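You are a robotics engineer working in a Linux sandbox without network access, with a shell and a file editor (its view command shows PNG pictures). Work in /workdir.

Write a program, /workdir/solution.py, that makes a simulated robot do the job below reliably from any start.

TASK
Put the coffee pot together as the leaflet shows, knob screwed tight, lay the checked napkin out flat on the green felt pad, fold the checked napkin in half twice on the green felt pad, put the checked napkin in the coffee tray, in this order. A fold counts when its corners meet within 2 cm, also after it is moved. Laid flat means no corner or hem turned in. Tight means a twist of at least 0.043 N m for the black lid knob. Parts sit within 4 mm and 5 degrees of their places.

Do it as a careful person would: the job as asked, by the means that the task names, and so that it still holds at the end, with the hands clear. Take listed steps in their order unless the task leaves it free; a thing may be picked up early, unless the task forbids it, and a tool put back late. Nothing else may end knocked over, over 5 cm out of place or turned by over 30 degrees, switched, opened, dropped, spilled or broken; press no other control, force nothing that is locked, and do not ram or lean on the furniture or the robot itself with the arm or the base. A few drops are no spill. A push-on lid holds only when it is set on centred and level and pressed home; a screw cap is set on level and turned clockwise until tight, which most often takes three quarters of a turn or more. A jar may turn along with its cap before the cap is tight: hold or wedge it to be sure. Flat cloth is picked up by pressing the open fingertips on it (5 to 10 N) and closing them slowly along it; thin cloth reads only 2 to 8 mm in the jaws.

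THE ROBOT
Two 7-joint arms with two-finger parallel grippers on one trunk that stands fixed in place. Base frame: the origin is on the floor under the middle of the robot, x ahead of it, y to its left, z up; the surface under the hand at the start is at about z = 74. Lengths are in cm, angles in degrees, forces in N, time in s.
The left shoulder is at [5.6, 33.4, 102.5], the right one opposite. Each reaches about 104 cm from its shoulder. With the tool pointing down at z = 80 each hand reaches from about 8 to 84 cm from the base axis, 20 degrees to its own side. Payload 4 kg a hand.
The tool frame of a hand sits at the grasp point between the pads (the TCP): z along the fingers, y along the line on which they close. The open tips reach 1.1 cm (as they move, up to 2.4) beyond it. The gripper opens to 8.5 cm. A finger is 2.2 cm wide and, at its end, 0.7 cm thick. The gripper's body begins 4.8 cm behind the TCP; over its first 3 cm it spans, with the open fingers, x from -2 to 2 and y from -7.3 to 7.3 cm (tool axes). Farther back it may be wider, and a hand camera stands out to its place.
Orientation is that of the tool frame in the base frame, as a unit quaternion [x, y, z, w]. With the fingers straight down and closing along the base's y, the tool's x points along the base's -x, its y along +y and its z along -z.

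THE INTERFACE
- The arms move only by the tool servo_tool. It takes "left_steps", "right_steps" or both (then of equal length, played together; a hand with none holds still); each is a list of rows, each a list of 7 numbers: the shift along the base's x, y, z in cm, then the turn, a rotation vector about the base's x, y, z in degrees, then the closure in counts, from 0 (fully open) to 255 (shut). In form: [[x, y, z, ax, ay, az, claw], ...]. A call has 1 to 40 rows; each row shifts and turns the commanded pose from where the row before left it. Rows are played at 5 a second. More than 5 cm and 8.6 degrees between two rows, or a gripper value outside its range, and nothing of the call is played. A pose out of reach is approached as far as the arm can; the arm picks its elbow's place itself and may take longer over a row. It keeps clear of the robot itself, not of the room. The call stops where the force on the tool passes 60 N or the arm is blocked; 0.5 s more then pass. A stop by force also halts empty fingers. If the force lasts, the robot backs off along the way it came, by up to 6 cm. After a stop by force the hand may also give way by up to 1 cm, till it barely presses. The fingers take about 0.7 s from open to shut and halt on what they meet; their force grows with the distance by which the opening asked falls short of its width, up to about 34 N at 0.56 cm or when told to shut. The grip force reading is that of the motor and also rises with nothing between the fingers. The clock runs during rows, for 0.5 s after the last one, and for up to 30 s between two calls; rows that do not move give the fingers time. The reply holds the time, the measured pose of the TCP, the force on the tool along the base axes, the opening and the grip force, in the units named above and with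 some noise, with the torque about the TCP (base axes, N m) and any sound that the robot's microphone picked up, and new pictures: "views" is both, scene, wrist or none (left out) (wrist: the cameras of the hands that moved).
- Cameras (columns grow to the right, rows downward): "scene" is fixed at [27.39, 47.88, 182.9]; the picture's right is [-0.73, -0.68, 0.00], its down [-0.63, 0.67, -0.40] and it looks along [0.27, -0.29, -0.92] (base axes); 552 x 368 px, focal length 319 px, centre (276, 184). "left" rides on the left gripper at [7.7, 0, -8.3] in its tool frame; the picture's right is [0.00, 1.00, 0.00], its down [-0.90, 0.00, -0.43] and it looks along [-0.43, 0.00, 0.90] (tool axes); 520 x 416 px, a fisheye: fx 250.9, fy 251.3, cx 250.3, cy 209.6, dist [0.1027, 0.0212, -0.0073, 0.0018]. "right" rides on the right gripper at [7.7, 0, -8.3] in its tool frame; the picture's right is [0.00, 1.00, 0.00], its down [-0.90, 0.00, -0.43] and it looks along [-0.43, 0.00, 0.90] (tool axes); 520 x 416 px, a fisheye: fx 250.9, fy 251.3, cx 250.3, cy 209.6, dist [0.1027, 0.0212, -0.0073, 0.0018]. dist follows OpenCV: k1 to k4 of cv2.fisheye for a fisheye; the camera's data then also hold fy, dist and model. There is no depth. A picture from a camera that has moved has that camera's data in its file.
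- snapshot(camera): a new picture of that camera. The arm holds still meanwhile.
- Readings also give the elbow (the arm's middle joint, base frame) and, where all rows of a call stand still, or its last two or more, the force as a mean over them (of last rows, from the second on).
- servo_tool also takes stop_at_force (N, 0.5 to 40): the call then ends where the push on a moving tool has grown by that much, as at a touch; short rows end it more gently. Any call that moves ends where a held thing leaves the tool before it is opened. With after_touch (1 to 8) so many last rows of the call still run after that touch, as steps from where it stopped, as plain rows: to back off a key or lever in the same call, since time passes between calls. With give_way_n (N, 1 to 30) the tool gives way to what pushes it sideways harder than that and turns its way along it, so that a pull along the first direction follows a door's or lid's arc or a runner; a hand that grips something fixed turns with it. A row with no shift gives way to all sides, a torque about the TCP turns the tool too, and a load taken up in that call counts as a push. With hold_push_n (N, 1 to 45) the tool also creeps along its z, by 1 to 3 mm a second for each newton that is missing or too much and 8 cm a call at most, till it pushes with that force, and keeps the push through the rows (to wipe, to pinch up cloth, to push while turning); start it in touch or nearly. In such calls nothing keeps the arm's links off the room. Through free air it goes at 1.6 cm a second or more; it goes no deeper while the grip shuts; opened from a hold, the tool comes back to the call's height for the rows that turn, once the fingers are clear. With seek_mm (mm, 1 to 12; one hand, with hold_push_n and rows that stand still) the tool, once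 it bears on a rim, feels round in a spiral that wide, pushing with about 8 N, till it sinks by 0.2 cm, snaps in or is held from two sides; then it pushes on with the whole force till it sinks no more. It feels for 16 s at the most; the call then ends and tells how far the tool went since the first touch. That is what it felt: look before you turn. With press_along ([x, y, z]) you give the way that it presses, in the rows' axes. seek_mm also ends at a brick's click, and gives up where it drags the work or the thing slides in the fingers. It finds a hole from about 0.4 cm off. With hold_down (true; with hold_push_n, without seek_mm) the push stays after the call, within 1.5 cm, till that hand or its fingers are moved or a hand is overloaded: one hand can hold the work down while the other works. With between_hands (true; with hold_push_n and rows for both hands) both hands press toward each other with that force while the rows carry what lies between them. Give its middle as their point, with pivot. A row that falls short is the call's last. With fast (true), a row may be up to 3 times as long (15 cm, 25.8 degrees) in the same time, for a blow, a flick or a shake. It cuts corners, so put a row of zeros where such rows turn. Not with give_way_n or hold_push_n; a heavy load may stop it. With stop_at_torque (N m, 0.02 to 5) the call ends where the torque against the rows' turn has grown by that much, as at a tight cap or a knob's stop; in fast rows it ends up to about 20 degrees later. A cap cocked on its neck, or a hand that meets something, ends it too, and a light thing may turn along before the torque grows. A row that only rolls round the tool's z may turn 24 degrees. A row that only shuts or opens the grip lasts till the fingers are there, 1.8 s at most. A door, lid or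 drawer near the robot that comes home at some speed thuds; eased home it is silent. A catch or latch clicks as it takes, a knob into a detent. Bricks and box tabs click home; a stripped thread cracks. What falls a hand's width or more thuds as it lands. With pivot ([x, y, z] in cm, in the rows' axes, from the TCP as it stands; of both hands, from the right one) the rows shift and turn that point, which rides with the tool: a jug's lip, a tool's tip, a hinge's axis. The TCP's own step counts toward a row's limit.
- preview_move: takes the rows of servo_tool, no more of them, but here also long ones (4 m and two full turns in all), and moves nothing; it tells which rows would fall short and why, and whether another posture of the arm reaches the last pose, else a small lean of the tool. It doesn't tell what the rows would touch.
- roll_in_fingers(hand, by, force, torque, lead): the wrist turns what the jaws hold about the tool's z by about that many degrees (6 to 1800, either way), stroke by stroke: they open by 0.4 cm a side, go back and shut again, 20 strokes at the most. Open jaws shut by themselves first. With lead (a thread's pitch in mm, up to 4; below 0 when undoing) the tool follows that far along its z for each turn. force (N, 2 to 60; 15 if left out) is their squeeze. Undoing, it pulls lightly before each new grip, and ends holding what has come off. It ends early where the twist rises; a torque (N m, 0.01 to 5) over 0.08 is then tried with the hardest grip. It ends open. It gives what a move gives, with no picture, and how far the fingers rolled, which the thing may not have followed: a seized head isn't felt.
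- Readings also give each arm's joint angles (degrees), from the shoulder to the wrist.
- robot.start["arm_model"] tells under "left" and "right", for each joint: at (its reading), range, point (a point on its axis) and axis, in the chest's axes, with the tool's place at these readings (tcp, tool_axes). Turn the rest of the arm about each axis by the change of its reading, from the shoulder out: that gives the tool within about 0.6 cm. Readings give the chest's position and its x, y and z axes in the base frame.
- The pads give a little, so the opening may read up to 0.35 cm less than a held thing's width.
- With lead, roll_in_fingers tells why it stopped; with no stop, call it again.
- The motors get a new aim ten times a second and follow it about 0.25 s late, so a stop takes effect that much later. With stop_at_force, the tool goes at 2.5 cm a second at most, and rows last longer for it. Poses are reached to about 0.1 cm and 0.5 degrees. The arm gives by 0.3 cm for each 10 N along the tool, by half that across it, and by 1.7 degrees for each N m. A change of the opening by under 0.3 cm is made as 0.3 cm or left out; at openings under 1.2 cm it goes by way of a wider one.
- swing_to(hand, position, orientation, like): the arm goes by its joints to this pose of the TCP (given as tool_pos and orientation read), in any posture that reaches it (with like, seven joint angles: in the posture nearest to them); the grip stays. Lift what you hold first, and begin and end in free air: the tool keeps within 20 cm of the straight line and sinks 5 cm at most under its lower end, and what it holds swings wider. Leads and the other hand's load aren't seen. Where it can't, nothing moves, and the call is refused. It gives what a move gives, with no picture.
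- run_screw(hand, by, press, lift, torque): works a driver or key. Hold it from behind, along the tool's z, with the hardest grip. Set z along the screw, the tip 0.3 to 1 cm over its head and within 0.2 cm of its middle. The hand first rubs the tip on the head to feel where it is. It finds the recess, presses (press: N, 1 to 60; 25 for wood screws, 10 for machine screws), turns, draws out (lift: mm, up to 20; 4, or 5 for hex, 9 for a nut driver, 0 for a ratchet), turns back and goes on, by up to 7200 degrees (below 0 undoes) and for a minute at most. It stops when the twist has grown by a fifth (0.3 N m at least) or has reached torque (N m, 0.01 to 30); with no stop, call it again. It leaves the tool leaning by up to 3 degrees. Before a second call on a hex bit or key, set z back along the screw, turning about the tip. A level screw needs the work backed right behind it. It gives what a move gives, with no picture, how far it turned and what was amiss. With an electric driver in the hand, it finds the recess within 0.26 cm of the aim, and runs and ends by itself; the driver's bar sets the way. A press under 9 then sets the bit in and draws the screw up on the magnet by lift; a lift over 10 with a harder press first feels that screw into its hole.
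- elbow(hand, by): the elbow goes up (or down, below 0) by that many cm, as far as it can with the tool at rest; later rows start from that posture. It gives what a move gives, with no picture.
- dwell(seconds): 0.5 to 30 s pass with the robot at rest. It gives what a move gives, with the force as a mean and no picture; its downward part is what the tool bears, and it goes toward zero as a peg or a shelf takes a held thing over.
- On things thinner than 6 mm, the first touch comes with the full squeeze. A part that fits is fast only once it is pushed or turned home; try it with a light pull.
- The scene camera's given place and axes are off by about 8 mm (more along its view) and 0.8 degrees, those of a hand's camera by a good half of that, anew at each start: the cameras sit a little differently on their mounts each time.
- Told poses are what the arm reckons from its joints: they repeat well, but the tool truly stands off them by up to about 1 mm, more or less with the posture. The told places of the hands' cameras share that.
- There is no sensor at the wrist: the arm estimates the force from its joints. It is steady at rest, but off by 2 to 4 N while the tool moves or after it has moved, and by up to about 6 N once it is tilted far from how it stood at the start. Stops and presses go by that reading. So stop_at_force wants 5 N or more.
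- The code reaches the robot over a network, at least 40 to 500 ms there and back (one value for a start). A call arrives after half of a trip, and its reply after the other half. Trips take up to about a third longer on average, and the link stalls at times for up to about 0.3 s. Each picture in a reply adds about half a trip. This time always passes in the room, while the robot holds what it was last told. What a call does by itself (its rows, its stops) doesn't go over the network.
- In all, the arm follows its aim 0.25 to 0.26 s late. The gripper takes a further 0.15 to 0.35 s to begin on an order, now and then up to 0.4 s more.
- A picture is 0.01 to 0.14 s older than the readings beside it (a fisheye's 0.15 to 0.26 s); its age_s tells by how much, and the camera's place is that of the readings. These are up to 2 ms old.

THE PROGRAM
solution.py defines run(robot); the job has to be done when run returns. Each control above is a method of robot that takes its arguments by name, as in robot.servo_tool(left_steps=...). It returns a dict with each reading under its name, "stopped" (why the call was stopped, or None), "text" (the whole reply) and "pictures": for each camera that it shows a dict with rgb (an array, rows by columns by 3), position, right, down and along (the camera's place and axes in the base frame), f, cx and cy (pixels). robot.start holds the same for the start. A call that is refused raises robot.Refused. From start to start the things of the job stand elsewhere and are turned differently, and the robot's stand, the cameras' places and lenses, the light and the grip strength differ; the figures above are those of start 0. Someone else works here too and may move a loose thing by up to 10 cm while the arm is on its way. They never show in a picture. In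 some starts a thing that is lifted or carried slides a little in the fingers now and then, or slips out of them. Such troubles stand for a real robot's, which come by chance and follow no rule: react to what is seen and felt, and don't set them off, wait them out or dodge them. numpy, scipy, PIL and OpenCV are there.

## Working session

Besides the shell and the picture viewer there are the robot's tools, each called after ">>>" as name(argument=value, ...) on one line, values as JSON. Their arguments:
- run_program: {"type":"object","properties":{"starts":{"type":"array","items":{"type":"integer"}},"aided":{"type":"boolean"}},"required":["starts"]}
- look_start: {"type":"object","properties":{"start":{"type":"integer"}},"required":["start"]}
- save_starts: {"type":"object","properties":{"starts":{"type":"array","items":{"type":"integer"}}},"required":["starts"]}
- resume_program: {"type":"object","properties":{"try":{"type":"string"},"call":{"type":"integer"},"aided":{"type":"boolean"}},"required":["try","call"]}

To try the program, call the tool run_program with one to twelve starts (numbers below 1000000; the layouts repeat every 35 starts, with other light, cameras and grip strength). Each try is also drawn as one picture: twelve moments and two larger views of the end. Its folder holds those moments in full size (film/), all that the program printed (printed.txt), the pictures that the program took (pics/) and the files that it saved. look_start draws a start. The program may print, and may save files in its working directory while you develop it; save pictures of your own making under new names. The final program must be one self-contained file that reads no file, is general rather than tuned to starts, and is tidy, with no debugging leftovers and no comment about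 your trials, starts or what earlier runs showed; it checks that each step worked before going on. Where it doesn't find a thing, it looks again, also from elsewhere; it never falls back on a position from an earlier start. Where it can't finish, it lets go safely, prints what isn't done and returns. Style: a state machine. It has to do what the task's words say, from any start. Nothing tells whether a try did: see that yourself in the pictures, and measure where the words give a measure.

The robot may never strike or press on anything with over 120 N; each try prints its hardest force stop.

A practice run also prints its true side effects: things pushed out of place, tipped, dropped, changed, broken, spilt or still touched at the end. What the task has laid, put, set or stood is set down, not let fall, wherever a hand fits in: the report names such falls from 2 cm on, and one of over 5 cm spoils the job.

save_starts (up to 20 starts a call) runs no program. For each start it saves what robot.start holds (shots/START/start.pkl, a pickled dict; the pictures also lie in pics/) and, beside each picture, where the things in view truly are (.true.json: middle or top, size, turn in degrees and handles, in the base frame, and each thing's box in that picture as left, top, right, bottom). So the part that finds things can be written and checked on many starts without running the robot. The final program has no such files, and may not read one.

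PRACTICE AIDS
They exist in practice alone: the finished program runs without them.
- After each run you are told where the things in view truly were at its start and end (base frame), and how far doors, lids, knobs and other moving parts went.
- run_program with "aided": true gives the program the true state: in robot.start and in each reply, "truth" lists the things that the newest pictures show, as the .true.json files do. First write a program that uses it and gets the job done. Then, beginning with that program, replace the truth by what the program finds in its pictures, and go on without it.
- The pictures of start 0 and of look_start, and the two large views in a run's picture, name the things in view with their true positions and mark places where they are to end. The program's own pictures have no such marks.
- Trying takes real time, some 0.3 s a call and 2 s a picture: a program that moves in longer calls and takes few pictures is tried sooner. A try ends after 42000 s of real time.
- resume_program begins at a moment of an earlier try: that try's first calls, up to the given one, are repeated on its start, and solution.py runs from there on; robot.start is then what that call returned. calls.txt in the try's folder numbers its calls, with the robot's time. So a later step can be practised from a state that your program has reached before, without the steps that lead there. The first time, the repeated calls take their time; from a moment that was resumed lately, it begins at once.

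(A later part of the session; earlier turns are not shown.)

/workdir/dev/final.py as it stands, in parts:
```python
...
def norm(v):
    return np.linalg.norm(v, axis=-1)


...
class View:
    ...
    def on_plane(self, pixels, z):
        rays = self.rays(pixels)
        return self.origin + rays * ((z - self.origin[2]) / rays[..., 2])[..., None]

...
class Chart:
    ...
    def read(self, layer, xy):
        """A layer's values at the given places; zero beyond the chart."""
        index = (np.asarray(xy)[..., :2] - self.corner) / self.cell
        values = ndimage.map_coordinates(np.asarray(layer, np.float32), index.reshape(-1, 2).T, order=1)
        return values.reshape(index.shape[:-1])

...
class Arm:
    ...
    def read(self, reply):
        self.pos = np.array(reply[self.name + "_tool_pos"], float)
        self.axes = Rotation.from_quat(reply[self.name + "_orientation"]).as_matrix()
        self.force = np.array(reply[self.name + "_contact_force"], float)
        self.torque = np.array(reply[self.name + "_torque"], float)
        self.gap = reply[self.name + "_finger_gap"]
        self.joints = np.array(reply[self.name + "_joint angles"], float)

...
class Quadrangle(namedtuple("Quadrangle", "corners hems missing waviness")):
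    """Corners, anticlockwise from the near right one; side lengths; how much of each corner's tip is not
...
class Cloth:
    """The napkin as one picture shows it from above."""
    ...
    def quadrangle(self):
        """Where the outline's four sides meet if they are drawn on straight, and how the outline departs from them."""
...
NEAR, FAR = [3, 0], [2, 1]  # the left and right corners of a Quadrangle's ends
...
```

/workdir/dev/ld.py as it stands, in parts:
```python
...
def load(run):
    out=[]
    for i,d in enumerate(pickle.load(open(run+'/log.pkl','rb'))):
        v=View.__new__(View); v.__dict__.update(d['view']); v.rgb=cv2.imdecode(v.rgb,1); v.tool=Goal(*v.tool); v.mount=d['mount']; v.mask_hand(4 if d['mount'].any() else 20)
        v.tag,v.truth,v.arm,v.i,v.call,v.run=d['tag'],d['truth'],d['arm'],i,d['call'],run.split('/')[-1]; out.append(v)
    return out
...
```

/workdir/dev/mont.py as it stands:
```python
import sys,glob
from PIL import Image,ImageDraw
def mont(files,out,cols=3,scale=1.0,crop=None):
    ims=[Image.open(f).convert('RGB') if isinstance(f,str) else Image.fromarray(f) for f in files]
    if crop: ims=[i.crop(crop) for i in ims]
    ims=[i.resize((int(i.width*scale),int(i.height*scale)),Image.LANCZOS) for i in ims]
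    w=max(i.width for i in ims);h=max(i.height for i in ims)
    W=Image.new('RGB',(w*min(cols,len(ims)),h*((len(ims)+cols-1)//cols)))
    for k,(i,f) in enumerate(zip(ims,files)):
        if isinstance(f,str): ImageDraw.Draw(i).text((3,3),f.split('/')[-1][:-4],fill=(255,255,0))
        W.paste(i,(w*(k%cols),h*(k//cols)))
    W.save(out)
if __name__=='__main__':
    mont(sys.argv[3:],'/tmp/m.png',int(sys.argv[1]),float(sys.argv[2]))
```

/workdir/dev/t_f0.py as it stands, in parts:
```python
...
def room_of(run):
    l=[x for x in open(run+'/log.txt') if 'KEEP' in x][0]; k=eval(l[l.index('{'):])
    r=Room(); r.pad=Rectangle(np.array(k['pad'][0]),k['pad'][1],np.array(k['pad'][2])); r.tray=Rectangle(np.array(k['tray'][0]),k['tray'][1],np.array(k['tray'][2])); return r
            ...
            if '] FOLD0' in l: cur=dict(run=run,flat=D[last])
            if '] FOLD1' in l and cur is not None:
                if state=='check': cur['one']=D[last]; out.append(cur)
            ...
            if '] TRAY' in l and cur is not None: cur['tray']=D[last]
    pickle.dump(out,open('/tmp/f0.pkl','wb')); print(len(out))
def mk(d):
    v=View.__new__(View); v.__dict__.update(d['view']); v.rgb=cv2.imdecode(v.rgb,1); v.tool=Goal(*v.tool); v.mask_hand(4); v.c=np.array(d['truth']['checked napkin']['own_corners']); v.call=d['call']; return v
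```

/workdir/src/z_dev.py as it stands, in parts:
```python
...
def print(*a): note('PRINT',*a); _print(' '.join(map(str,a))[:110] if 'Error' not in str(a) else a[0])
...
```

View /tmp/o1.png

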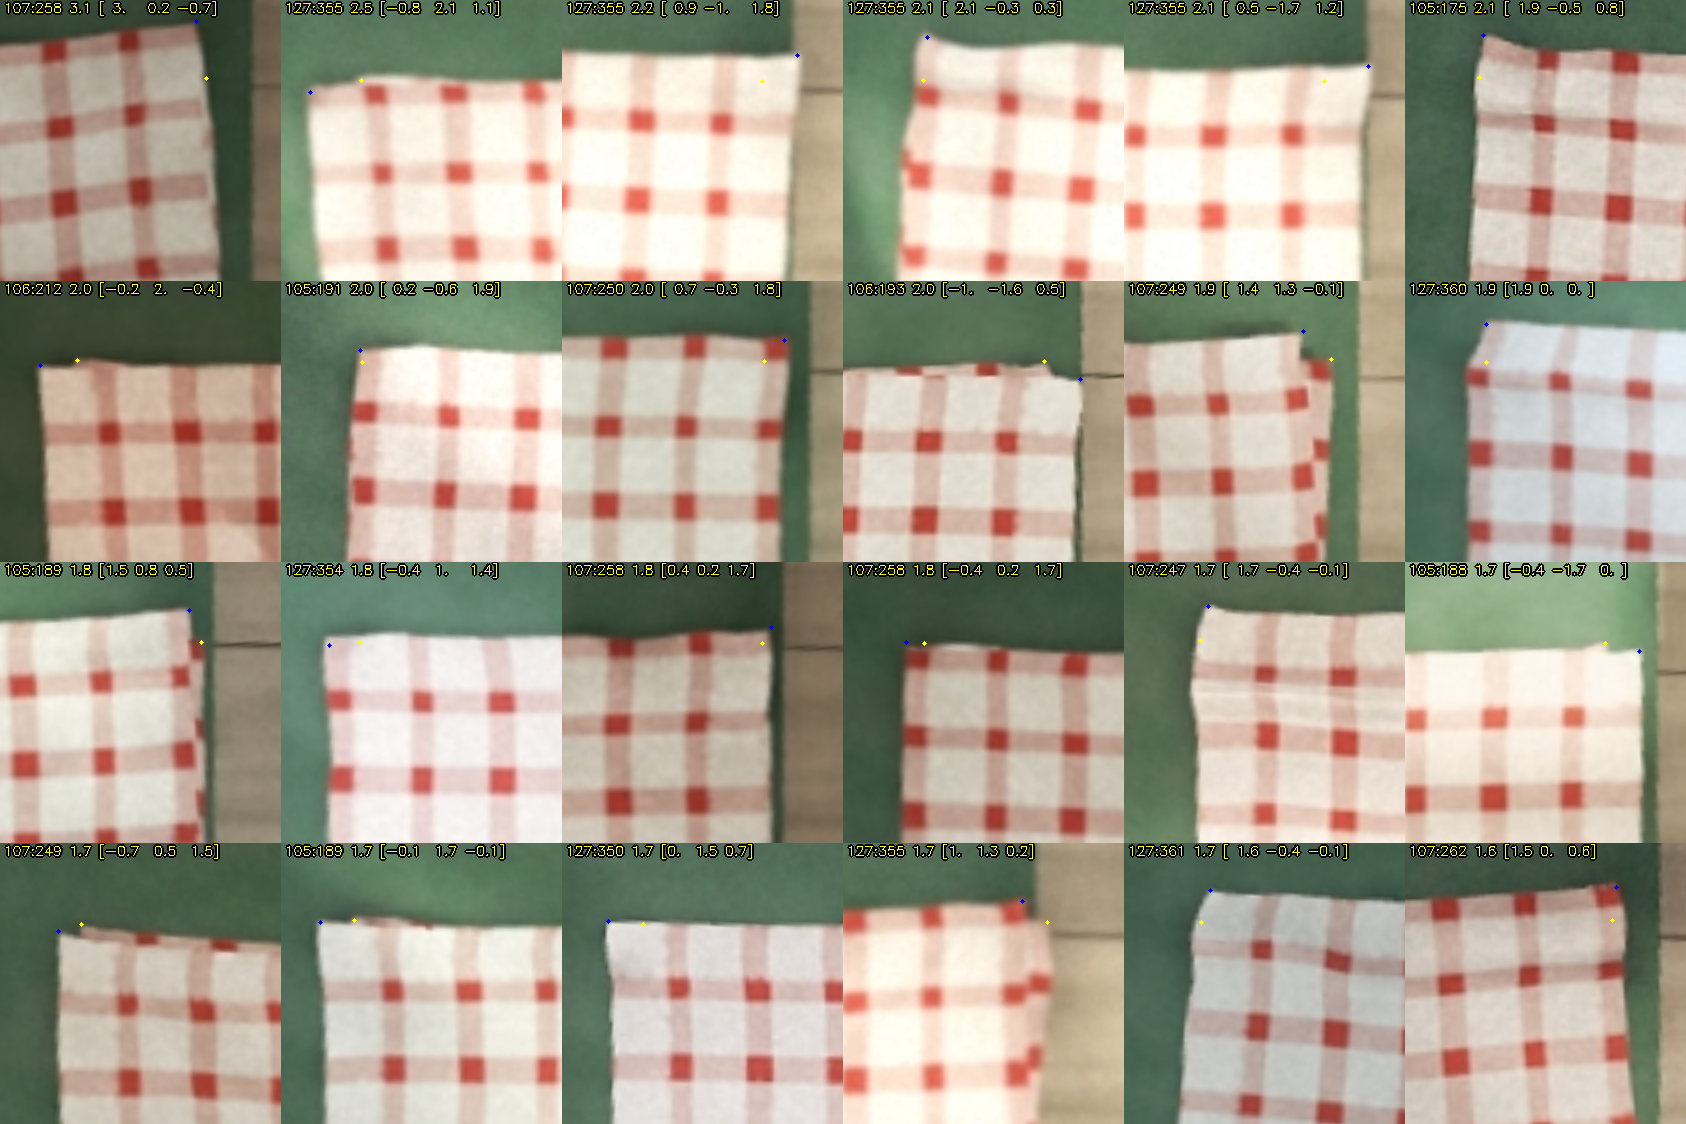

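```bash
cd /workdir/dev && cat > t_f0c.py <<'E'
import sys,re,glob,numpy as np
np.set_printoptions(precision=1,suppress=True,linewidth=220,floatmode='fixed',sign=' ')
def A(l): return [np.array([float(x) for x in re.findall(r'-?\d+\.?\d*',m)]) for m in re.findall(r'\[\[.*?\]\]',l)]
def C(l): return A(l)[-1].reshape(-1,3)
rows=[]
for d in sorted(sum([glob.glob('../runs/%s_start*'%r) for r in sys.argv[1:]],[])):
    try: L=open(d+'/log.txt').read().split('\n')
    except: continue
    fold=None
    for i,l in enumerate(L):
        m=re.search(r'\] FOLD(\d)',l)
        if m:
            if fold==0 and m.group(1)=='1' and 'top' in S:
                c=S['shut']; top=c[:,0]<c[:,0].mean(); left=c[:,1]>c[:,1].mean(); fin=C(l)
                for s in (1,0):
                    t,b=np.flatnonzero(top&(left==s))[0],np.flatnonzero(~top&(left==s))[0]; o=np.array([1,1 if s else -1,1]); far=np.r_[S['far'][1-s],74.5]
                    bb=np.flatnonzero(~top); tt=np.flatnonzero(top)
                    w=[np.linalg.norm(x[k[0]]-x[k[1]]) for x,k in((S['flat'],bb),(S['shut'],bb),(S['top'],bb),(fin,bb),(S['flat'],tt),(S['shut'],tt),(fin,tt))]
                    rows.append((np.linalg.norm(fin[t]-fin[b]),d[8:].replace('_start',':'),s,(fin[t]-fin[b])*o,(S['top'][b]-far)*o,(fin[b]-S['top'][b])*o,(fin[t]-far)*o,np.array(w),np.linalg.norm(S['far'][0]-S['far'][1]),S['top'][b]-S['shut'][b]))
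            fold=int(m.group(1)); 
            S={'flat':C(l)}
        m=re.search(r'TRIAL (\w+)',l)
        if m and fold==0:
            S[m.group(1)]=C(l)
            if m.group(1)=='top': S['far']=A(l)[0].reshape(2,2)
rows.sort(key=lambda r:-r[0])
print('miss | low-est at top | low moved after | top final - est | widths far: flat shut top fin; near: flat shut fin | est width | drawn')
for r in rows[:30]: print('%.1f'%r[0],r[1],r[2],r[3],r[4],r[5],r[6],r[7],'%.1f'%r[8],r[9][:2])
np.set_printoptions(precision=2)
for k in (3,4,5,6,7,9): X=np.array([r[k] for r in rows]); print(k,X.mean(0),X.std(0))
E
python3 t_f0c.py 105 106 107 127
```

```text
miss | low-est at top | low moved after | top final - est | widths far: flat shut top fin; near: flat shut fin | est width | drawn
3.1 107:258 0 [ 3.0 -0.2 -0.7] [-1.3 -0.4  1.3] [ 0.5  0.1 -0.5] [ 2.2 -0.5  0.1] [ 29.9  29.5  29.5  29.7  31.0  30.3  30.7] 30.7 [-11.2  -0.6]
2.5 127:355 1 [-0.8  2.1  1.1] [-0.3 -1.1  0.8] [ 0.7  0.2 -0.6] [-0.4  1.2  1.3] [ 30.1  30.0  29.7  30.1  30.7  29.9  30.9] 28.2 [-11.1  -0.5]
2.2 127:355 0 [ 0.9  1.0  1.8] [-0.3 -1.1  0.6] [-0.1 -0.1 -0.5] [ 0.5 -0.2  1.9] [ 30.0  29.8  29.6  29.9  31.2  30.3  30.7] 31.6 [-10.9  -0.1]
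2.1 127:355 1 [ 2.1 -0.3  0.3] [-0.2 -0.9  0.3] [ 0.4  0.4 -0.1] [ 2.3 -0.8  0.5] [ 30.0  29.8  29.6  29.9  31.2  30.3  30.7] 31.6 [-11.2  -0.3]
2.1 127:355 0 [ 0.5  1.7  1.2] [-0.6 -1.4  0.7] [ 0.2  0.1 -0.6] [ 0.1  0.4  1.3] [ 30.0  30.0  29.7  29.7  31.3  30.7  31.1] 30.9 [-10.8   0.1]
2.1 105:175 1 [ 1.9 -0.5  0.8] [-0.1 -1.0  1.5] [ 0.3  0.2 -0.5] [ 2.1 -1.3  1.8] [ 29.0  29.0  28.9  29.7  31.0  30.3  30.6] 30.9 [-11.1   0.4]
2.0 106:212 1 [-0.2  2.0 -0.4] [-0.4 -1.3  1.1] [ 0.4  0.1 -0.5] [-0.2  0.8  0.2] [ 30.3  30.3  29.8  29.8  31.2  30.5  31.4] 30.4 [-11.0  -0.7]
2.0 105:191 1 [ 0.2 -0.6  1.9] [ 0.1 -0.5  0.9] [ 0.2  0.2 -0.9] [ 0.5 -0.9  1.9] [ 30.1  30.0  29.7  30.1  30.5  30.0  29.9] 31.1 [-10.9  -0.7]
2.0 107:250 0 [ 0.7  0.3  1.8] [-0.2 -1.0  0.2] [-0.1 -0.1  0.1] [ 0.4 -0.8  2.1] [ 30.8  30.8  30.3  30.5  30.6  30.3  30.4] 31.3 [-10.9   0.2]
2.0 106:193 0 [-1.0  1.6  0.5] [-0.1 -0.7  0.6] [ 0.3 -0.0 -0.4] [-0.8  0.9  0.7] [ 30.3  30.3  30.1  30.0  31.3  30.7  31.2] 30.3 [-11.3  -0.1]
1.9 107:249 0 [ 1.4 -1.3 -0.1] [-0.5 -0.4  1.0] [-0.1 -0.3 -0.1] [ 0.8 -2.0  0.8] [ 30.8  30.6  30.1  30.7  31.0  30.4  29.8] 30.4 [-10.8  -0.2]
1.9 127:360 1 [ 1.9  0.0  0.0] [ 0.1 -0.5  0.0] [ 0.0  0.0  0.0] [ 2.0 -0.5  0.0] [ 29.6  29.3  29.3  29.7  30.7  30.1  30.8] 30.8 [-11.3   0.5]
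1.8 105:189 0 [ 1.5 -0.8  0.5] [-1.2 -0.1  1.4] [ 0.5  0.1 -1.2] [ 0.8 -0.8  0.7] [ 30.1  30.1  29.7  29.8  31.0  30.3  30.7] 30.8 [-11.4  -0.6]
1.8 127:354 1 [-0.4  1.0  1.4] [-0.1 -1.1  0.3] [ 0.4  0.3  0.0] [-0.1  0.2  1.7] [ 29.9  29.8  29.6  29.9  30.5  30.2  30.6] 31.1 [-11.0   0.0]
1.8 107:258 0 [ 0.4 -0.2  1.7] [ 1.1 -0.4  0.3] [ 0.1  0.2 -0.3] [ 1.6 -0.4  1.7] [ 29.8  30.1  29.8  30.2  30.7  30.2  30.2] 31.1 [-11.8  -0.6]
1.8 107:258 1 [-0.4  0.2  1.7] [ 0.3 -0.9  0.9] [ 0.1  0.2 -0.8] [ 0.0 -0.5  1.8] [ 29.8  30.1  29.8  30.2  30.7  30.2  30.2] 31.1 [-10.6  -0.9]
1.7 107:247 1 [ 1.7 -0.4 -0.1] [-0.7 -0.4  1.1] [ 0.3  0.2 -0.3] [ 1.3 -0.6  0.7] [ 29.5  29.6  29.2  29.9  31.1  30.4  30.5] 30.9 [-9.1 -1.8]
1.7 105:188 0 [-0.4  1.7  0.0] [ 0.4 -0.7  0.0] [ 0.0 -0.0  0.0] [-0.0  1.0  0.0] [ 30.5  30.5  30.1  30.1  31.4  30.6  31.4] 30.5 [-10.0   0.5]
1.7 107:249 1 [-0.7  0.5  1.5] [ 0.2  0.1  0.1] [ 1.2  0.8  0.0] [ 0.7  1.4  1.6] [ 30.8  30.6  30.1  30.7  31.0  30.4  29.8] 30.4 [-10.5  -0.7]
1.7 105:189 1 [-0.1  1.7 -0.1] [ 0.1 -1.0  1.1] [ 0.1  0.0  0.0] [ 0.1  0.7  1.0] [ 30.1  30.1  29.7  29.8  31.0  30.3  30.7] 30.8 [-10.8  -1.0]
1.7 127:350 1 [ 0.0  1.5  0.7] [ 0.1 -0.9  0.0] [ 0.4  0.3  0.0] [ 0.5  0.9  0.7] [ 30.2  30.3  30.0  30.3  31.1  30.6  31.2] 31.2 [-10.7  -0.5]
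1.7 127:361 1 [ 1.6 -0.4 -0.1] [-0.1 -0.5  0.5] [-0.1  0.2  0.1] [ 1.4 -0.7  0.5] [ 30.3  30.1  29.7  30.1  30.8  30.2  30.4] 30.4 [-10.9  -0.7]
1.7 127:355 0 [ 1.0 -1.3  0.2] [-0.3  2.6  0.5] [-0.1  0.2  0.0] [ 0.6  1.5  0.7] [ 30.1  30.0  29.7  30.1  30.7  29.9  30.9] 28.2 [-10.7  -0.2]
1.6 107:262 0 [ 1.5 -0.0  0.6] [-0.5 -1.3  1.5] [ 0.3  0.3 -0.5] [ 1.3 -1.0  1.6] [ 29.7  29.5  29.1  29.6  30.9  30.5  31.0] 31.4 [-10.8   0.1]
1.6 106:192 1 [-0.5  1.1  1.0] [-0.1 -0.9  0.1] [ 0.5  0.5 -0.1] [-0.1  0.7  1.0] [ 29.8  29.6  29.4  30.0  30.9  30.4  30.8] 30.9 [-10.8  -0.1]
1.4 106:218 1 [ 0.8 -0.8  0.9] [ 0.1 -0.2  0.0] [ 0.0  0.1  0.0] [ 0.9 -0.9  0.9] [ 31.2  31.4  30.9  31.1  31.0  30.5  30.3] 31.1 [-11.2  -0.8]
1.4 127:355 1 [-0.1  0.0  1.4] [-0.1 -0.8  0.9] [ 0.3  0.5 -0.6] [ 0.1 -0.3  1.7] [ 30.3  30.1  29.6  30.4  30.7  30.8  30.8] 31.3 [-10.5  -1.2]
1.4 127:350 0 [ 0.3 -0.6  1.2] [-0.3 -0.2  0.0] [ 0.0 -0.0  0.0] [ 0.0 -0.8  1.2] [ 30.2  30.3  30.0  30.3  31.1  30.6  31.2] 31.2 [-11.2  -0.2]
1.4 107:262 1 [ 0.2  1.3  0.4] [-0.3 -1.1  0.3] [ 0.0  0.2 -0.3] [-0.1  0.4  0.4] [ 29.7  29.5  29.1  29.6  30.9  30.5  31.0] 31.4 [-11.3  -0.3]
1.4 105:180 1 [-0.2  0.9  1.0] [-0.5 -0.9  1.4] [ 0.8  0.4  0.0] [ 0.1  0.4  2.4] [ 30.8  30.4  30.0  30.3  31.3  30.7  30.5] 31.0 [-11.4  -0.3]
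3 [ 0.18  0.33  0.47] [ 0.59  0.61  0.48]
4 [-0.23 -0.53  0.68] [ 0.37  0.47  0.54]
5 [ 0.29  0.18 -0.34] [ 0.28  0.20  0.38]
6 [ 0.25 -0.02  0.81] [ 0.53  0.53  0.52]
7 [ 30.26  30.18  29.88  30.24  30.88  30.33  30.90] [ 0.46  0.44  0.42  0.37  0.32  0.27  0.35]
9 [-10.88  -0.33   0.00] [ 0.38  0.47  0.03]
```

```bash
cd /workdir && cp dev/final.py dev/final_134.py && cp -r src dev/src_bak15 && cd dev && cat > t_f0d.py <<'E'
import sys,re,glob,numpy as np
np.set_printoptions(precision=1,suppress=True,linewidth=220,floatmode='fixed',sign=' ')
def A(l): return [np.array([float(x) for x in re.findall(r'-?\d+\.?\d*',m)]) for m in re.findall(r'\[\[.*?\]\]',l)]
def C(l): return A(l)[-1].reshape(-1,3)
rows=[]
for d in sorted(sum([glob.glob('../runs/%s_start*'%r) for r in sys.argv[1:]],[])):
    try: L=open(d+'/log.txt').read().split('\n')
    except: continue
    fold=None; K=[x for x in L if 'KEEP' in x]
    if not K: continue
    k=eval(K[0][K[0].index('{'):]); edge=k['pad'][0][0]-22
    for i,l in enumerate(L):
        m=re.search(r'\] FOLD(\d)',l)
        if m:
            if fold==0 and m.group(1)=='1' and 'top' in S:
                c=S['shut']; top=c[:,0]<c[:,0].mean(); left=c[:,1]>c[:,1].mean(); fin=C(l)
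                for s in (1,0):
                    t,b=np.flatnonzero(top&(left==s))[0],np.flatnonzero(~top&(left==s))[0]; o=np.array([1,1 if s else -1,1]); far=np.r_[S['far'][1-s],74.5]; end=np.r_[S['ends'][1-s],74.5]
                    rows.append(((fin[t]-far)[0],d[8:].replace('_start',':')+' #'+S['n'],s,np.array([edge-end[0]]),(S['astray'][t]-end)*o,(S['shut'][t]-end)*o,(S['top'][t]-far)*o,(S['down'][t]-far)*o,(S['out'][t]-far)*o,(fin[t]-far)*o))
            fold=int(m.group(1)); 
            S={'flat':C(l)}
        if '] astray' in l and fold==0: S['ends']=A(l)[1].reshape(2,2); S['astray']=C(l)
        m=re.search(r'TRIAL (\w+)',l)
        if m and fold==0:
            S[m.group(1)]=C(l)
            if m.group(1)=='top': S['far']=A(l)[0].reshape(2,2)
            if m.group(1)=='down': S['n']=re.search(r'#(\d+)',L[i-1]).group(1)
rows.sort(key=lambda r:-r[0])
print('overhang | corner-end before, shut | corner-far: top down out fin')
for r in rows[:14]+rows[-5:]: print('%.1f'%r[0],*r[1:])
print()
for r in sorted(rows,key=lambda r:-r[-1][2])[:14]: print('%.1f'%r[0],*r[1:])
np.set_printoptions(precision=2)
for s in (0,1):
  for k in range(3,10): X=np.array([r[k] for r in rows if r[2]==s]); print(s,k,X.mean(0),X.std(0))
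E
python3 t_f0d.py 105 106 107 127
```

```text
overhang | corner-end before, shut | corner-far: top down out fin
2.3 127:355 #454 1 [ 0.9] [ 0.7 -1.1 -0.4] [ 0.3 -1.2  0.4] [-8.2 -0.2 11.5] [-0.4 -2.1  2.6] [ 2.3 -0.8  0.5] [ 2.3 -0.8  0.5]
2.2 107:258 #153 0 [ 0.8] [ 0.4 -0.1 -0.4] [ 0.4 -0.4  0.8] [-8.4  1.6 11.7] [-0.9  0.1  2.1] [ 2.2 -0.5  0.1] [ 2.2 -0.5  0.1]
2.1 105:175 #190 1 [ 1.0] [ 0.2 -0.4 -0.5] [ 0.2 -0.7  0.8] [-7.8  0.7 11.8] [-0.6 -1.7  3.0] [ 2.1 -1.3  1.8] [ 2.1 -1.3  1.8]
2.0 127:360 #297 1 [ 1.0] [ 0.5 -0.2 -1.0] [ 0.2 -0.3  0.9] [-7.4  0.7 11.9] [-0.6 -0.9  2.9] [ 2.0 -0.5  0.0] [ 2.0 -0.5  0.0]
1.6 107:258 #577 0 [ 1.0] [ 0.4 -0.4 -0.8] [ 0.3 -0.5  0.8] [-6.6 -0.0 11.8] [-0.6  0.1  2.3] [ 1.6 -0.4  1.7] [ 1.6 -0.4  1.7]
1.4 127:361 #444 1 [ 0.9] [ 0.4 -0.2 -0.8] [ 0.2 -0.5  1.1] [-8.3  1.3 11.7] [-0.6 -0.4  2.6] [ 1.4 -0.7  0.5] [ 1.4 -0.7  0.5]
1.3 107:262 #104 0 [ 1.0] [ 0.3 -0.4 -0.9] [ 0.2 -0.6  1.0] [-8.2  1.1 11.8] [-0.7 -0.1  2.2] [ 1.3 -1.0  1.6] [ 1.3 -1.0  1.6]
1.3 107:247 #350 1 [ 1.2] [ 0.2 -0.1 -1.3] [-0.4 -0.8  0.6] [-6.9 -0.3 12.2] [-0.0 -1.2  2.8] [ 1.3 -0.6  0.7] [ 1.3 -0.6  0.7]
1.1 106:214 #542 1 [ 1.0] [ 0.1 -0.6 -0.6] [ 0.2 -0.9  1.0] [-8.6  0.3 11.7] [-0.6 -1.5  3.3] [ 1.1  0.0  1.0] [ 1.1  0.0  1.0]
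1.1 105:180 #83 0 [ 1.0] [ 0.2  0.1 -0.4] [ 0.5 -0.2  1.1] [-8.0 -0.3 12.0] [-0.8  0.0  2.5] [ 1.1 -1.1  0.0] [ 1.1 -1.1  0.0]
1.0 105:189 #283 1 [ 1.1] [ 0.2 -0.5 -0.7] [ 0.3 -0.7  1.1] [-8.5  0.4 11.7] [-0.6 -1.7  3.5] [ 1.0  0.0  0.4] [ 1.0  0.0  0.4]
1.0 107:250 #136 1 [ 0.8] [ 0.3 -0.4 -1.3] [-0.2 -0.3  1.0] [-7.9 -0.7 12.2] [ 0.0 -3.0  3.7] [ 1.0 -0.1  1.1] [ 1.0 -0.1  1.1]
1.0 127:354 #568 1 [ 0.9] [ 0.1 -0.3 -0.7] [ 0.1 -0.6  1.1] [-8.0  1.0 11.8] [-0.3 -1.7  3.3] [ 1.0  0.7  0.9] [ 1.0  0.7  0.9]
1.0 105:187 #114 1 [ 1.1] [ 0.1 -0.2 -0.8] [ 0.0 -0.6  1.1] [-7.9  0.8 11.8] [-0.3 -2.0  3.6] [ 1.0  0.2  1.2] [ 1.0  0.2  1.2]
-0.4 127:355 #788 1 [ 1.1] [ 0.8 -0.9  0.2] [ 0.8 -0.9  0.7] [-8.5  1.3 11.3] [-0.9 -0.3  2.8] [-0.4  1.2  1.3] [-0.4  1.2  1.3]
-0.4 105:183 #259 0 [ 1.1] [ 0.5 -0.4 -0.1] [ 0.6 -0.3  0.8] [-8.4  0.2 11.8] [-0.9  0.5  2.4] [-0.4  0.5  0.5] [-0.4  0.5  0.5]
-0.5 127:358 #304 1 [ 1.1] [ 0.1  0.1 -0.8] [ 0.4 -0.1  1.1] [-9.5  0.3 12.1] [-1.0 -0.4  3.0] [-0.5  0.3  0.4] [-0.5  0.3  0.4]
-0.5 105:175 #190 0 [ 0.8] [ 0.0  0.2 -0.3] [ 0.3 -0.2  1.3] [-8.9 -0.3 11.6] [-1.0  0.6  2.4] [-0.5  0.9  0.4] [-0.5  0.9  0.4]
-0.8 106:193 #638 0 [ 1.2] [ 0.6  0.0  0.3] [ 0.9 -0.4  1.2] [-8.7  0.9 11.6] [-1.3  0.9  2.4] [-0.8  0.9  0.7] [-0.8  0.9  0.7]

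0.1 105:180 #83 1 [ 1.1] [ 0.2  0.0 -0.9] [ 0.2 -0.4  1.3] [-8.2  0.7 11.9] [-0.3 -2.3  3.9] [ 0.1  0.4  2.4] [ 0.1  0.4  2.4]
0.4 107:250 #136 0 [ 0.8] [-0.1 -0.2 -0.9] [-0.2 -0.6  1.2] [-8.0  0.4 11.9] [-0.1 -0.5  2.5] [ 0.4 -0.8  2.1] [ 0.4 -0.8  2.1]
0.1 106:214 #315 1 [ 1.1] [ 0.5 -0.2 -0.7] [ 0.4 -0.6  1.1] [-9.0  1.0 11.5] [-0.8 -1.7  3.5] [ 0.1  0.1  2.1] [ 0.1  0.1  2.1]
0.3 106:211 #348 1 [ 1.0] [ 0.0 -0.1 -0.5] [ 0.1 -0.6  1.2] [-8.0  1.0 11.9] [-0.4 -1.0  3.2] [ 0.3 -0.3  2.0] [ 0.3 -0.3  2.0]
0.5 127:355 #454 0 [ 0.8] [ 0.0 -0.1 -0.9] [-0.1 -0.5  1.2] [-8.0 -0.3 12.0] [-0.3 -0.0  2.5] [ 0.5 -0.2  1.9] [ 0.5 -0.2  1.9]
0.5 105:191 #152 1 [ 1.0] [ 0.3 -0.7 -1.1] [-0.0 -0.7  0.6] [-7.8 -0.5 12.0] [ 0.1 -2.5  3.2] [ 0.5 -0.9  1.9] [ 0.5 -0.9  1.9]
2.1 105:175 #190 1 [ 1.0] [ 0.2 -0.4 -0.5] [ 0.2 -0.7  0.8] [-7.8  0.7 11.8] [-0.6 -1.7  3.0] [ 2.1 -1.3  1.8] [ 2.1 -1.3  1.8]
0.0 107:258 #577 1 [ 1.0] [ 0.3 -0.5 -0.8] [ 0.1 -0.8  1.0] [-7.8  0.0 11.7] [-0.5 -1.3  3.0] [ 0.0 -0.5  1.8] [ 0.0 -0.5  1.8]
1.6 107:258 #577 0 [ 1.0] [ 0.4 -0.4 -0.8] [ 0.3 -0.5  0.8] [-6.6 -0.0 11.8] [-0.6  0.1  2.3] [ 1.6 -0.4  1.7] [ 1.6 -0.4  1.7]
0.1 127:355 #1021 1 [ 0.9] [ 0.2 -0.8  0.0] [ 0.4 -0.9  0.4] [-8.7  0.8 11.6] [-0.4 -1.9  2.8] [ 0.1 -0.3  1.7] [ 0.1 -0.3  1.7]
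-0.1 127:354 #309 1 [ 0.9] [ 0.3 -0.4 -1.0] [ 0.1 -0.5  0.8] [-7.6 -0.6 12.3] [-0.3 -1.9  3.4] [-0.1  0.2  1.7] [-0.1  0.2  1.7]
-0.2 107:250 #267 0 [ 0.9] [ 0.7 -0.7  0.4] [ 0.7 -0.8  1.0] [-8.9  0.4 11.4] [-1.1 -0.6  2.3] [-0.2 -0.9  1.7] [-0.2 -0.9  1.7]
-0.4 107:249 #496 0 [ 0.9] [ 0.5 -0.2 -0.6] [ 0.3 -0.4  0.9] [-8.5 -0.4 11.9] [-0.7  0.0  2.3] [-0.4 -0.2  1.7] [-0.4 -0.2  1.7]
1.3 107:262 #104 0 [ 1.0] [ 0.3 -0.4 -0.9] [ 0.2 -0.6  1.0] [-8.2  1.1 11.8] [-0.7 -0.1  2.2] [ 1.3 -1.0  1.6] [ 1.3 -1.0  1.6]
0 3 [ 0.96] [ 0.11]
0 4 [ 0.25 -0.26 -0.48] [ 0.23  0.29  0.43]
0 5 [ 0.24 -0.49  0.97] [ 0.25  0.25  0.24]
0 6 [-8.34  0.11 11.84] [ 0.52  0.66  0.23]
0 7 [-0.62  0.14  2.31] [ 0.26  0.34  0.18]
0 8 [ 0.16 -0.02  0.76] [ 0.48  0.57  0.50]
0 9 [ 0.16 -0.02  0.76] [ 0.48  0.57  0.50]
1 3 [ 1.00] [ 0.10]
1 4 [ 0.31 -0.32 -0.49] [ 0.23  0.34  0.47]
1 5 [ 0.28 -0.59  0.93] [ 0.29  0.24  0.24]
1 6 [-8.34  0.14 11.79] [ 0.52  0.66  0.25]
1 7 [-0.59 -1.29  3.03] [ 0.31  0.70  0.42]
1 8 [ 0.33 -0.02  0.87] [ 0.56  0.49  0.53]
1 9 [ 0.33 -0.02  0.87] [ 0.56  0.49  0.53]
```

```bash
cd /workdir/dev && python3 - <<'E'
s=open('t_f0.py').read()
s=s.replace("            if '] FOLD1' in l and","            if 'TRIAL top' in l and cur is not None: cur['far2' if 'one' in cur else 'far']=np.array([float(x) for x in re.findall(r'-?\\d+\\.?\\d*',re.findall(r'\\[\\[.*?\\]\\]',l)[0])]).reshape(2,2); cur['mid2' if 'one' in cur else 'mid']=D[last-1],D[last]\n            if 'PRINT the' in l and cur is not None: cur.setdefault('rej',state+str(len([k for k in cur if k in('one','two','tray')])))\n            if '] FOLD1' in l and")
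open('t_f0.py','w').write(s)
E
python3 t_f0.py 105 106 107 127
cat > t_f0e.py <<'E'
from t_f0 import *
R=pickle.load(open('/tmp/f0.pkl','rb')); out=[]
for i,r in enumerate(R):
    room=room_of(r['run']); d=dict(run=r['run'][14:].replace('_start',':'),far=r['far'],far2=r.get('far2'),rej=r.get('rej'))
    for k in('flat','one','turned','two','turned2'):
        if k in r:
            v=mk(r[k]); ctr=v.on_plane(v.middle+[0,-60],74.4)[:2]
            c=Cloth(v,ctr,room); d[k]=dict(outline=c.outline,shape=tuple(c.quadrangle()),c=v.c,origin=v.origin)
    if 'tray' in r: d['tray']=dict(c=mk(r['tray']).c)
    out.append(d)
pickle.dump(out,open('/tmp/f0e.pkl','wb'))
E
time python3 t_f0e.py
```

```text
78
real	1m30.818s
user	1m28.292s
sys	0m2.821s
```

```bash
cd /workdir/dev && cat > t_f0f.py <<'E'
from ld import *
np.set_printoptions(precision=1,suppress=True,linewidth=220,floatmode='fixed',sign=' ')
R=pickle.load(open('/tmp/f0e.pkl','rb')); rows=[]
def sp(c): return norm(c[:,None]-c).max()
for r in R:
    f,o=r['flat']['c'],r['one']['c']; top=f[:,0]<f[:,0].mean(); left=f[:,1]>f[:,1].mean(); sh=Quadrangle(*r['one']['shape']); fl=Quadrangle(*r['flat']['shape'])
    e=[];t=[];e3=[]
    for j,s in enumerate((1,0)):
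        a,b=o[top&(left==s)][0],o[~top&(left==s)][0]; sg=np.array([1,1 if s else -1])
        ol=r['one']['outline']; tip=ol[np.argmax(ol@sg)]
        e.append((tip-r['far'][j])*sg+[0,.35]); t.append((a-b)[:2]*sg); e3.append(norm(a-b))
    rows.append((max(norm(np.array(e))),r['run'],np.ravel(e),np.ravel(t),max(norm(np.array(t))),max(e3),sh.hems[::2].max()-15.6,fl.missing[FAR],[round(float(sp(r[k]['c'])),1) for k in('two','tray') if k in r],r['rej']))
rows.sort(key=lambda r:-r[0])
for r in rows: print('%.1f'%r[0],r[1],r[2],r[3],'%.1f %.1f ex %.2f'%r[4:7],r[7],r[8],r[9] or '')
X=np.array([r[2]-r[3] for r in rows]); print(X.mean(0).tolist(),X.std(0).tolist())
E
python3 t_f0f.py
```

```text
2.5 107:249 [ 0.8  2.3 -0.5  0.1] [-0.7  0.5  1.4 -1.3] 1.9 1.9 ex 0.10 [ 0.1  0.4] [] check1
2.4 105:175 [ 2.4 -0.2 -0.7  1.3] [ 1.9 -0.5 -0.3  1.3] 2.0 2.1 ex -0.07 [ 0.3  0.4] [3.5, 25.3] check3
2.3 127:355 [ 0.0  2.2  0.9  2.1] [-0.8  2.1  1.0 -1.3] 2.2 2.5 ex 0.53 [ 0.4  0.9] [] check1
2.3 127:355 [ 2.3  0.3  0.8  0.8] [ 2.1 -0.3  0.9  1.0] 2.1 2.2 ex 0.65 [ 0.8  0.8] [2.3] check2
2.2 127:354 [ 1.7  1.4  0.2  0.3] [ 0.3  1.2  0.1 -0.3] 1.2 1.3 ex -0.26 [ 0.5  0.7] [1.3, 0.8] 
2.1 107:258 [ 0.1  0.8  1.7  1.2] [-0.4  0.2  0.4 -0.2] 0.4 1.8 ex 0.18 [ 0.2  0.2] [1.9] check2
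2.0 107:258 [-0.3  1.0  2.0  0.1] [-0.1  1.1  3.0 -0.2] 3.0 3.1 ex 0.80 [ 0.7  0.7] [3.9] check2
2.0 127:360 [ 2.0 -0.1 -0.1  1.0] [ 1.9  0.0 -0.2  1.1] 1.9 1.9 ex -0.07 [ 0.6  0.6] [2.7, 23.2] check3
1.9 105:180 [ 0.7  1.8  1.4  0.5] [-0.2  0.9  0.2 -0.8] 0.9 1.4 ex 0.08 [ 0.6  0.2] [1.3, 0.8] 
1.9 106:193 [-0.1  0.7  0.0  1.9] [ 0.1  0.4 -0.4  1.2] 1.3 1.3 ex -0.05 [ 0.6  0.3] [1.3, 1.6] check3
1.8 105:182 [ 0.3  0.6  0.4  1.7] [ 0.4 -0.2  0.0  0.8] 0.8 0.9 ex -0.21 [ 0.5  0.3] [1.4] check2
1.7 107:262 [ 0.1  1.1  1.7  0.3] [ 0.2  1.3  1.5 -0.0] 1.5 1.6 ex 0.22 [ 0.9  0.6] [15.0] check2
1.7 127:361 [ 0.1  0.9  0.1  1.7] [-0.2  0.7  0.5  0.5] 0.7 0.9 ex 1.17 [ 0.5  0.4] [] check1
1.6 107:250 [ 1.5  0.7  0.8  0.8] [ 0.1 -0.4  0.7  0.3] 0.8 2.0 ex 0.49 [ 0.3  0.8] [1.4] check2
1.6 127:350 [ 0.5  1.5 -0.6  0.9] [ 0.0  1.5  0.3 -0.6] 1.5 1.7 ex 0.22 [ 0.9  0.4] [2.0] check2
1.6 105:189 [ 0.1  1.6  1.0 -0.2] [-0.1  1.7  1.5 -0.8] 1.7 1.8 ex 0.10 [ 0.2  0.4] [1.9] check2
1.6 106:214 [ 1.3  0.9 -0.1  0.5] [ 0.2  0.3 -0.6  0.7] 0.9 0.9 ex -0.05 [ 0.1  0.5] [1.2] check2
1.6 106:214 [ 0.7  1.4  0.4 -0.1] [-0.3  0.5  0.3  0.4] 0.6 1.0 ex -0.10 [ 0.3  0.9] [1.0, 0.9] check3
1.6 106:212 [-0.3  1.4 -0.0  1.6] [-0.2  2.0  0.9 -0.4] 2.0 2.0 ex 0.43 [ 0.6  0.2] [1.9, 1.0] 
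1.6 107:249 [ 0.0  1.6  0.7 -0.6] [-0.3  0.8  1.0 -0.7] 1.2 1.3 ex 0.02 [ 0.3  0.5] [2.1] check2
1.5 127:354 [ 0.5  1.4  0.6  0.3] [-0.4  1.0  0.5 -0.3] 1.1 1.8 ex 0.15 [ 1.1  0.1] [1.9] check2
1.5 105:187 [ 0.9  1.2  0.8 -0.1] [ 0.9  0.7  0.6 -0.0] 1.1 1.2 ex 0.17 [ 0.2  0.2] [0.8, 1.0] 
1.5 106:193 [-0.2  1.2 -0.6  1.4] [ 0.6 -0.4 -1.0  1.6] 1.9 2.0 ex 0.82 [ 0.3  0.6] [1.7, 2.4] 
1.5 106:192 [ 0.2  1.5  0.5  0.2] [-0.5  1.1  0.4 -0.3] 1.2 1.6 ex -0.05 [ 1.0  0.1] [1.3, 1.1] 
1.5 127:355 [ 0.9  0.7  0.2  1.5] [ 0.4 -0.3  0.5  1.7] 1.8 2.1 ex 0.67 [ 0.2  0.9] [2.3] check2
1.5 107:249 [ 0.7  1.3 -0.2  0.7] [ 0.0  1.0  0.1 -0.0] 1.0 1.2 ex -0.19 [ 0.2  0.7] [1.4, 0.8] 
1.4 105:188 [ 0.4  0.4 -0.1  1.4] [ 0.9 -0.4 -0.4  1.7] 1.7 1.7 ex 0.02 [ 0.7  0.7] [2.3, 2.6] 
1.4 127:353 [ 0.2  1.4  0.4  0.1] [-0.3  0.7  0.7  0.3] 0.8 1.3 ex -0.12 [ 0.2  0.8] [1.6, 1.4] 
1.4 105:189 [ 1.0  1.0 -0.2  0.8] [ 0.1 -0.3 -0.5  0.7] 0.9 0.9 ex -0.18 [ 0.1  0.6] [1.3, 1.8] 
1.4 105:178 [ 0.6  1.3  0.8  0.3] [-0.3  0.4  0.4 -0.3] 0.5 0.9 ex 0.16 [ 0.6  0.1] [1.1, 1.0] 
1.4 107:250 [ 0.3  1.3  0.3  0.4] [-0.8  0.4  0.7  0.4] 0.9 1.1 ex 0.07 [ 0.4  0.8] [1.5, 1.1] 
1.3 127:353 [ 0.9  1.0  0.4  0.5] [ 0.5  0.7  0.8 -0.3] 0.9 1.0 ex -0.37 [ 0.2  0.3] [2.1] check2
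1.3 107:247 [ 0.0  1.3  0.5  0.2] [ 0.2  0.6 -0.3  0.5] 0.6 1.0 ex -0.03 [ 0.1  0.6] [1.5, 1.1] 
1.3 127:361 [ 1.3 -0.0 -0.5  1.1] [ 1.6 -0.4 -0.1  0.7] 1.6 1.7 ex 0.23 [ 0.7  0.2] [2.3, 25.3] check3
1.3 107:245 [ 0.1  0.4  0.4  1.2] [ 0.0  0.9  0.2 -0.3] 0.9 0.9 ex 0.39 [ 0.9  0.2] [1.2, 0.8] 
1.3 106:218 [ 1.3 -0.2 -0.1  0.7] [ 1.0 -0.2 -0.2  0.2] 1.0 1.0 ex 0.16 [ 0.9  0.4] [1.2, 1.3] 
1.3 127:355 [ 0.7  1.0 -0.2  0.3] [-0.1  0.0 -0.5  0.3] 0.6 1.4 ex 0.08 [ 0.5  0.3] [1.4, 1.6] 
1.3 105:184 [ 0.5  1.1  0.3  1.0] [ 0.4  0.1  0.2  0.6] 0.6 0.7 ex 0.33 [ 0.7  0.3] [0.8, 1.5] 
1.2 107:247 [ 1.2  0.3  0.4  0.8] [ 1.7 -0.4  0.0  1.0] 1.7 1.7 ex 0.28 [ 0.3  0.8] [2.2] check2
1.2 105:183 [ 0.1  0.6 -0.5  1.1] [ 0.3 -0.1 -0.1  0.7] 0.7 1.1 ex 0.12 [ 0.2  0.8] [1.4] check2
1.1 105:191 [ 0.7  0.9  0.2  1.0] [ 0.4  0.0  0.4  0.2] 0.4 1.1 ex -0.02 [ 0.2  0.7] [1.1, 1.4] 
1.1 106:218 [ 1.1 -0.1  0.0  1.0] [ 0.8 -0.8  0.0 -0.0] 1.1 1.4 ex 0.85 [ 0.4  0.2] [2.8] check2
1.1 107:260 [ 0.9  0.7  0.1  0.9] [ 1.1  0.0 -0.1  0.5] 1.1 1.1 ex -0.21 [ 0.3  0.5] [1.3] check2
1.1 106:216 [ 0.0  0.8  0.2  1.1] [ 0.1 -0.7  0.4  0.9] 1.0 1.1 ex 0.26 [ 0.2  0.2] [1.4, 1.8] 
1.1 107:262 [ 0.6  0.2 -0.0  1.1] [-0.1  0.0  0.0  0.6] 0.6 1.0 ex 0.22 [ 0.5  0.5] [0.7, 1.0] 
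1.1 105:183 [-0.0  0.5 -0.2  1.0] [-0.1  0.0 -0.1  0.6] 0.6 1.3 ex 0.06 [ 1.1  0.7] [1.4] check2
1.0 107:256 [-0.0  0.6 -0.6  0.9] [ 0.1 -0.2 -0.2  0.9] 0.9 1.1 ex 0.05 [ 0.4  0.6] [1.1, 1.9] 
1.0 127:361 [ 0.1  0.8 -0.3  1.0] [ 0.0  0.2 -0.9  0.6] 1.1 1.1 ex -0.17 [ 0.2  0.7] [1.4, 1.4] 
1.0 105:182 [-0.4  0.7 -0.1  1.0] [-0.4  0.6 -0.2  1.0] 1.0 1.0 ex -0.39 [ 0.6  0.2] [1.7] check2
1.0 106:211 [ 0.4  0.9 -0.2  0.9] [ 0.6  0.5  0.0  0.1] 0.8 1.0 ex -0.11 [ 0.5  0.4] [0.9, 0.9] 
1.0 107:253 [ 0.2  0.3  0.5  0.8] [-0.2  0.6  0.1  0.8] 0.8 0.8 ex -0.13 [ 0.8  0.2] [1.3, 1.4] 
1.0 107:251 [-0.3  0.9  0.3  0.8] [-0.1  0.9 -0.2  0.2] 0.9 1.1 ex -0.05 [ 0.8  0.2] [1.3, 1.2] 
1.0 107:260 [ 0.0  1.0  0.5  0.6] [-0.3  0.9  0.0  0.2] 0.9 1.0 ex -0.37 [ 0.7  0.8] [1.2, 1.0] 
1.0 106:213 [ 0.6  0.7 -0.0  0.8] [ 0.0  0.4  0.4  0.4] 0.6 0.9 ex 0.03 [ 0.6  0.7] [1.2, 1.4] 
1.0 107:264 [ 0.1  0.4 -0.3  0.9] [ 0.8  0.2 -0.4  0.9] 1.0 1.0 ex 0.14 [ 0.9  0.5] [1.3, 1.6] 
1.0 106:215 [ 0.5  0.8  0.5  0.7] [-0.2  0.4  0.7 -0.0] 0.7 0.8 ex -0.09 [ 0.3  0.3] [0.9, 1.0] 
0.9 105:191 [ 0.9  0.3  0.6  0.5] [ 0.2 -0.6  0.2  0.4] 0.6 2.0 ex 0.32 [ 0.3  0.4] [1.8] check2
0.9 106:194 [ 0.0  0.3 -0.1  0.9] [ 0.4 -0.1 -0.1  0.9] 0.9 1.0 ex -0.07 [ 0.6  0.7] [1.4, 2.0] check3
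0.9 106:194 [ 0.2  0.8  0.6  0.7] [-0.3  0.7 -0.4  0.9] 1.0 1.2 ex -0.40 [ 0.2  0.9] [1.2, 1.4] 
0.9 127:350 [-0.1  0.8 -0.2  0.9] [-0.5  0.5  0.1 -1.0] 1.0 1.1 ex -0.07 [ 0.5  0.1] [1.5, 1.4] 
0.9 106:217 [-0.0  0.6  0.7  0.5] [ 0.2  0.6  0.4  0.3] 0.6 1.0 ex 0.36 [ 0.5  0.5] [1.2, 1.1] 
0.9 105:175 [-0.0  0.9  0.3  0.4] [-0.3  0.6  0.2 -0.1] 0.7 0.9 ex -0.09 [ 0.3  0.4] [1.6, 1.9] 
0.9 127:356 [ 0.5  0.7  0.6 -0.2] [-0.1 -0.1 -0.1  0.8] 0.8 0.8 ex 0.14 [ 0.4  0.7] [1.5, 1.4] 
0.9 105:176 [-0.1  0.0 -0.1  0.9] [ 0.5 -0.1 -0.2  0.5] 0.5 0.5 ex 0.21 [ 0.8  0.2] [1.0, 1.5] 
0.9 127:357 [ 0.1  0.4  0.5  0.7] [ 0.0 -0.1  0.2  0.3] 0.4 0.5 ex 0.49 [ 0.1  0.2] [0.7, 1.1] 
0.9 127:352 [-0.1  0.9  0.4  0.5] [ 0.4 -0.1  0.0  0.6] 0.6 1.1 ex 0.25 [ 0.6  0.6] [0.8, 1.4] 
0.9 127:358 [-0.2  0.7  0.6  0.6] [ 0.3  0.1  0.2  0.3] 0.4 0.6 ex 0.17 [ 0.4  0.5] [1.3] check2
0.8 107:263 [-0.0  0.8  0.5  0.7] [ 0.0  0.2 -0.1  0.5] 0.5 0.5 ex -0.33 [ 0.3  0.5] [0.4, 0.9] 
0.8 127:358 [ 0.0  0.2  0.7  0.4] [ 0.2  0.1  0.5  0.1] 0.5 0.5 ex 0.31 [ 0.4  0.5] [1.5] check2
0.8 106:194 [ 0.7  0.3  0.1  0.7] [ 1.1 -0.4 -0.2  0.3] 1.2 1.3 ex 0.13 [ 0.7  0.3] [2.3] check2
0.8 127:358 [-0.0  0.5 -0.3  0.7] [ 0.2  0.2 -0.5  0.2] 0.5 1.1 ex 0.01 [ 0.7  0.2] [1.2, 1.4] 
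0.8 105:190 [-0.0  0.8  0.1  0.7] [ 0.0  0.7 -0.4  0.6] 0.7 1.2 ex 0.23 [ 0.6  0.5] [1.3, 1.3] 
0.8 107:258 [ 0.3  0.6 -0.2  0.7] [-0.2  0.4  0.4  0.4] 0.6 0.6 ex 0.64 [ 0.1  0.5] [1.9] check2
0.7 107:251 [-0.2  0.6  0.2  0.7] [-0.6  0.8  0.0 -0.4] 1.0 1.2 ex 0.32 [ 0.8  0.7] [] assess1
0.7 106:193 [-0.2  0.7 -0.1  0.7] [-0.3  0.6  0.0  0.4] 0.7 0.8 ex -0.21 [ 0.5  0.6] [1.4] check2
0.7 106:214 [ 0.3  0.6  0.4  0.1] [ 0.4  0.3 -0.4  0.3] 0.5 0.6 ex -0.16 [ 0.4  0.5] [1.3, 1.2] 
0.7 107:247 [ 0.5  0.4  0.4  0.6] [ 0.5 -0.5  0.3  0.9] 0.9 1.2 ex 0.44 [ 0.6  0.7] [1.7, 2.4] check3
0.6 106:210 [ 0.1  0.6  0.3  0.5] [-0.1  0.4  0.0  0.5] 0.5 0.9 ex 0.58 [ 0.1  0.8] [0.4, 0.8] 
[0.22695301388547917, 0.47353564665410386, 0.07477352670599156, 0.4099258918074349] [0.5054797926844424, 0.45436199366159213, 0.4922570662472653, 0.6350423144481516]
```

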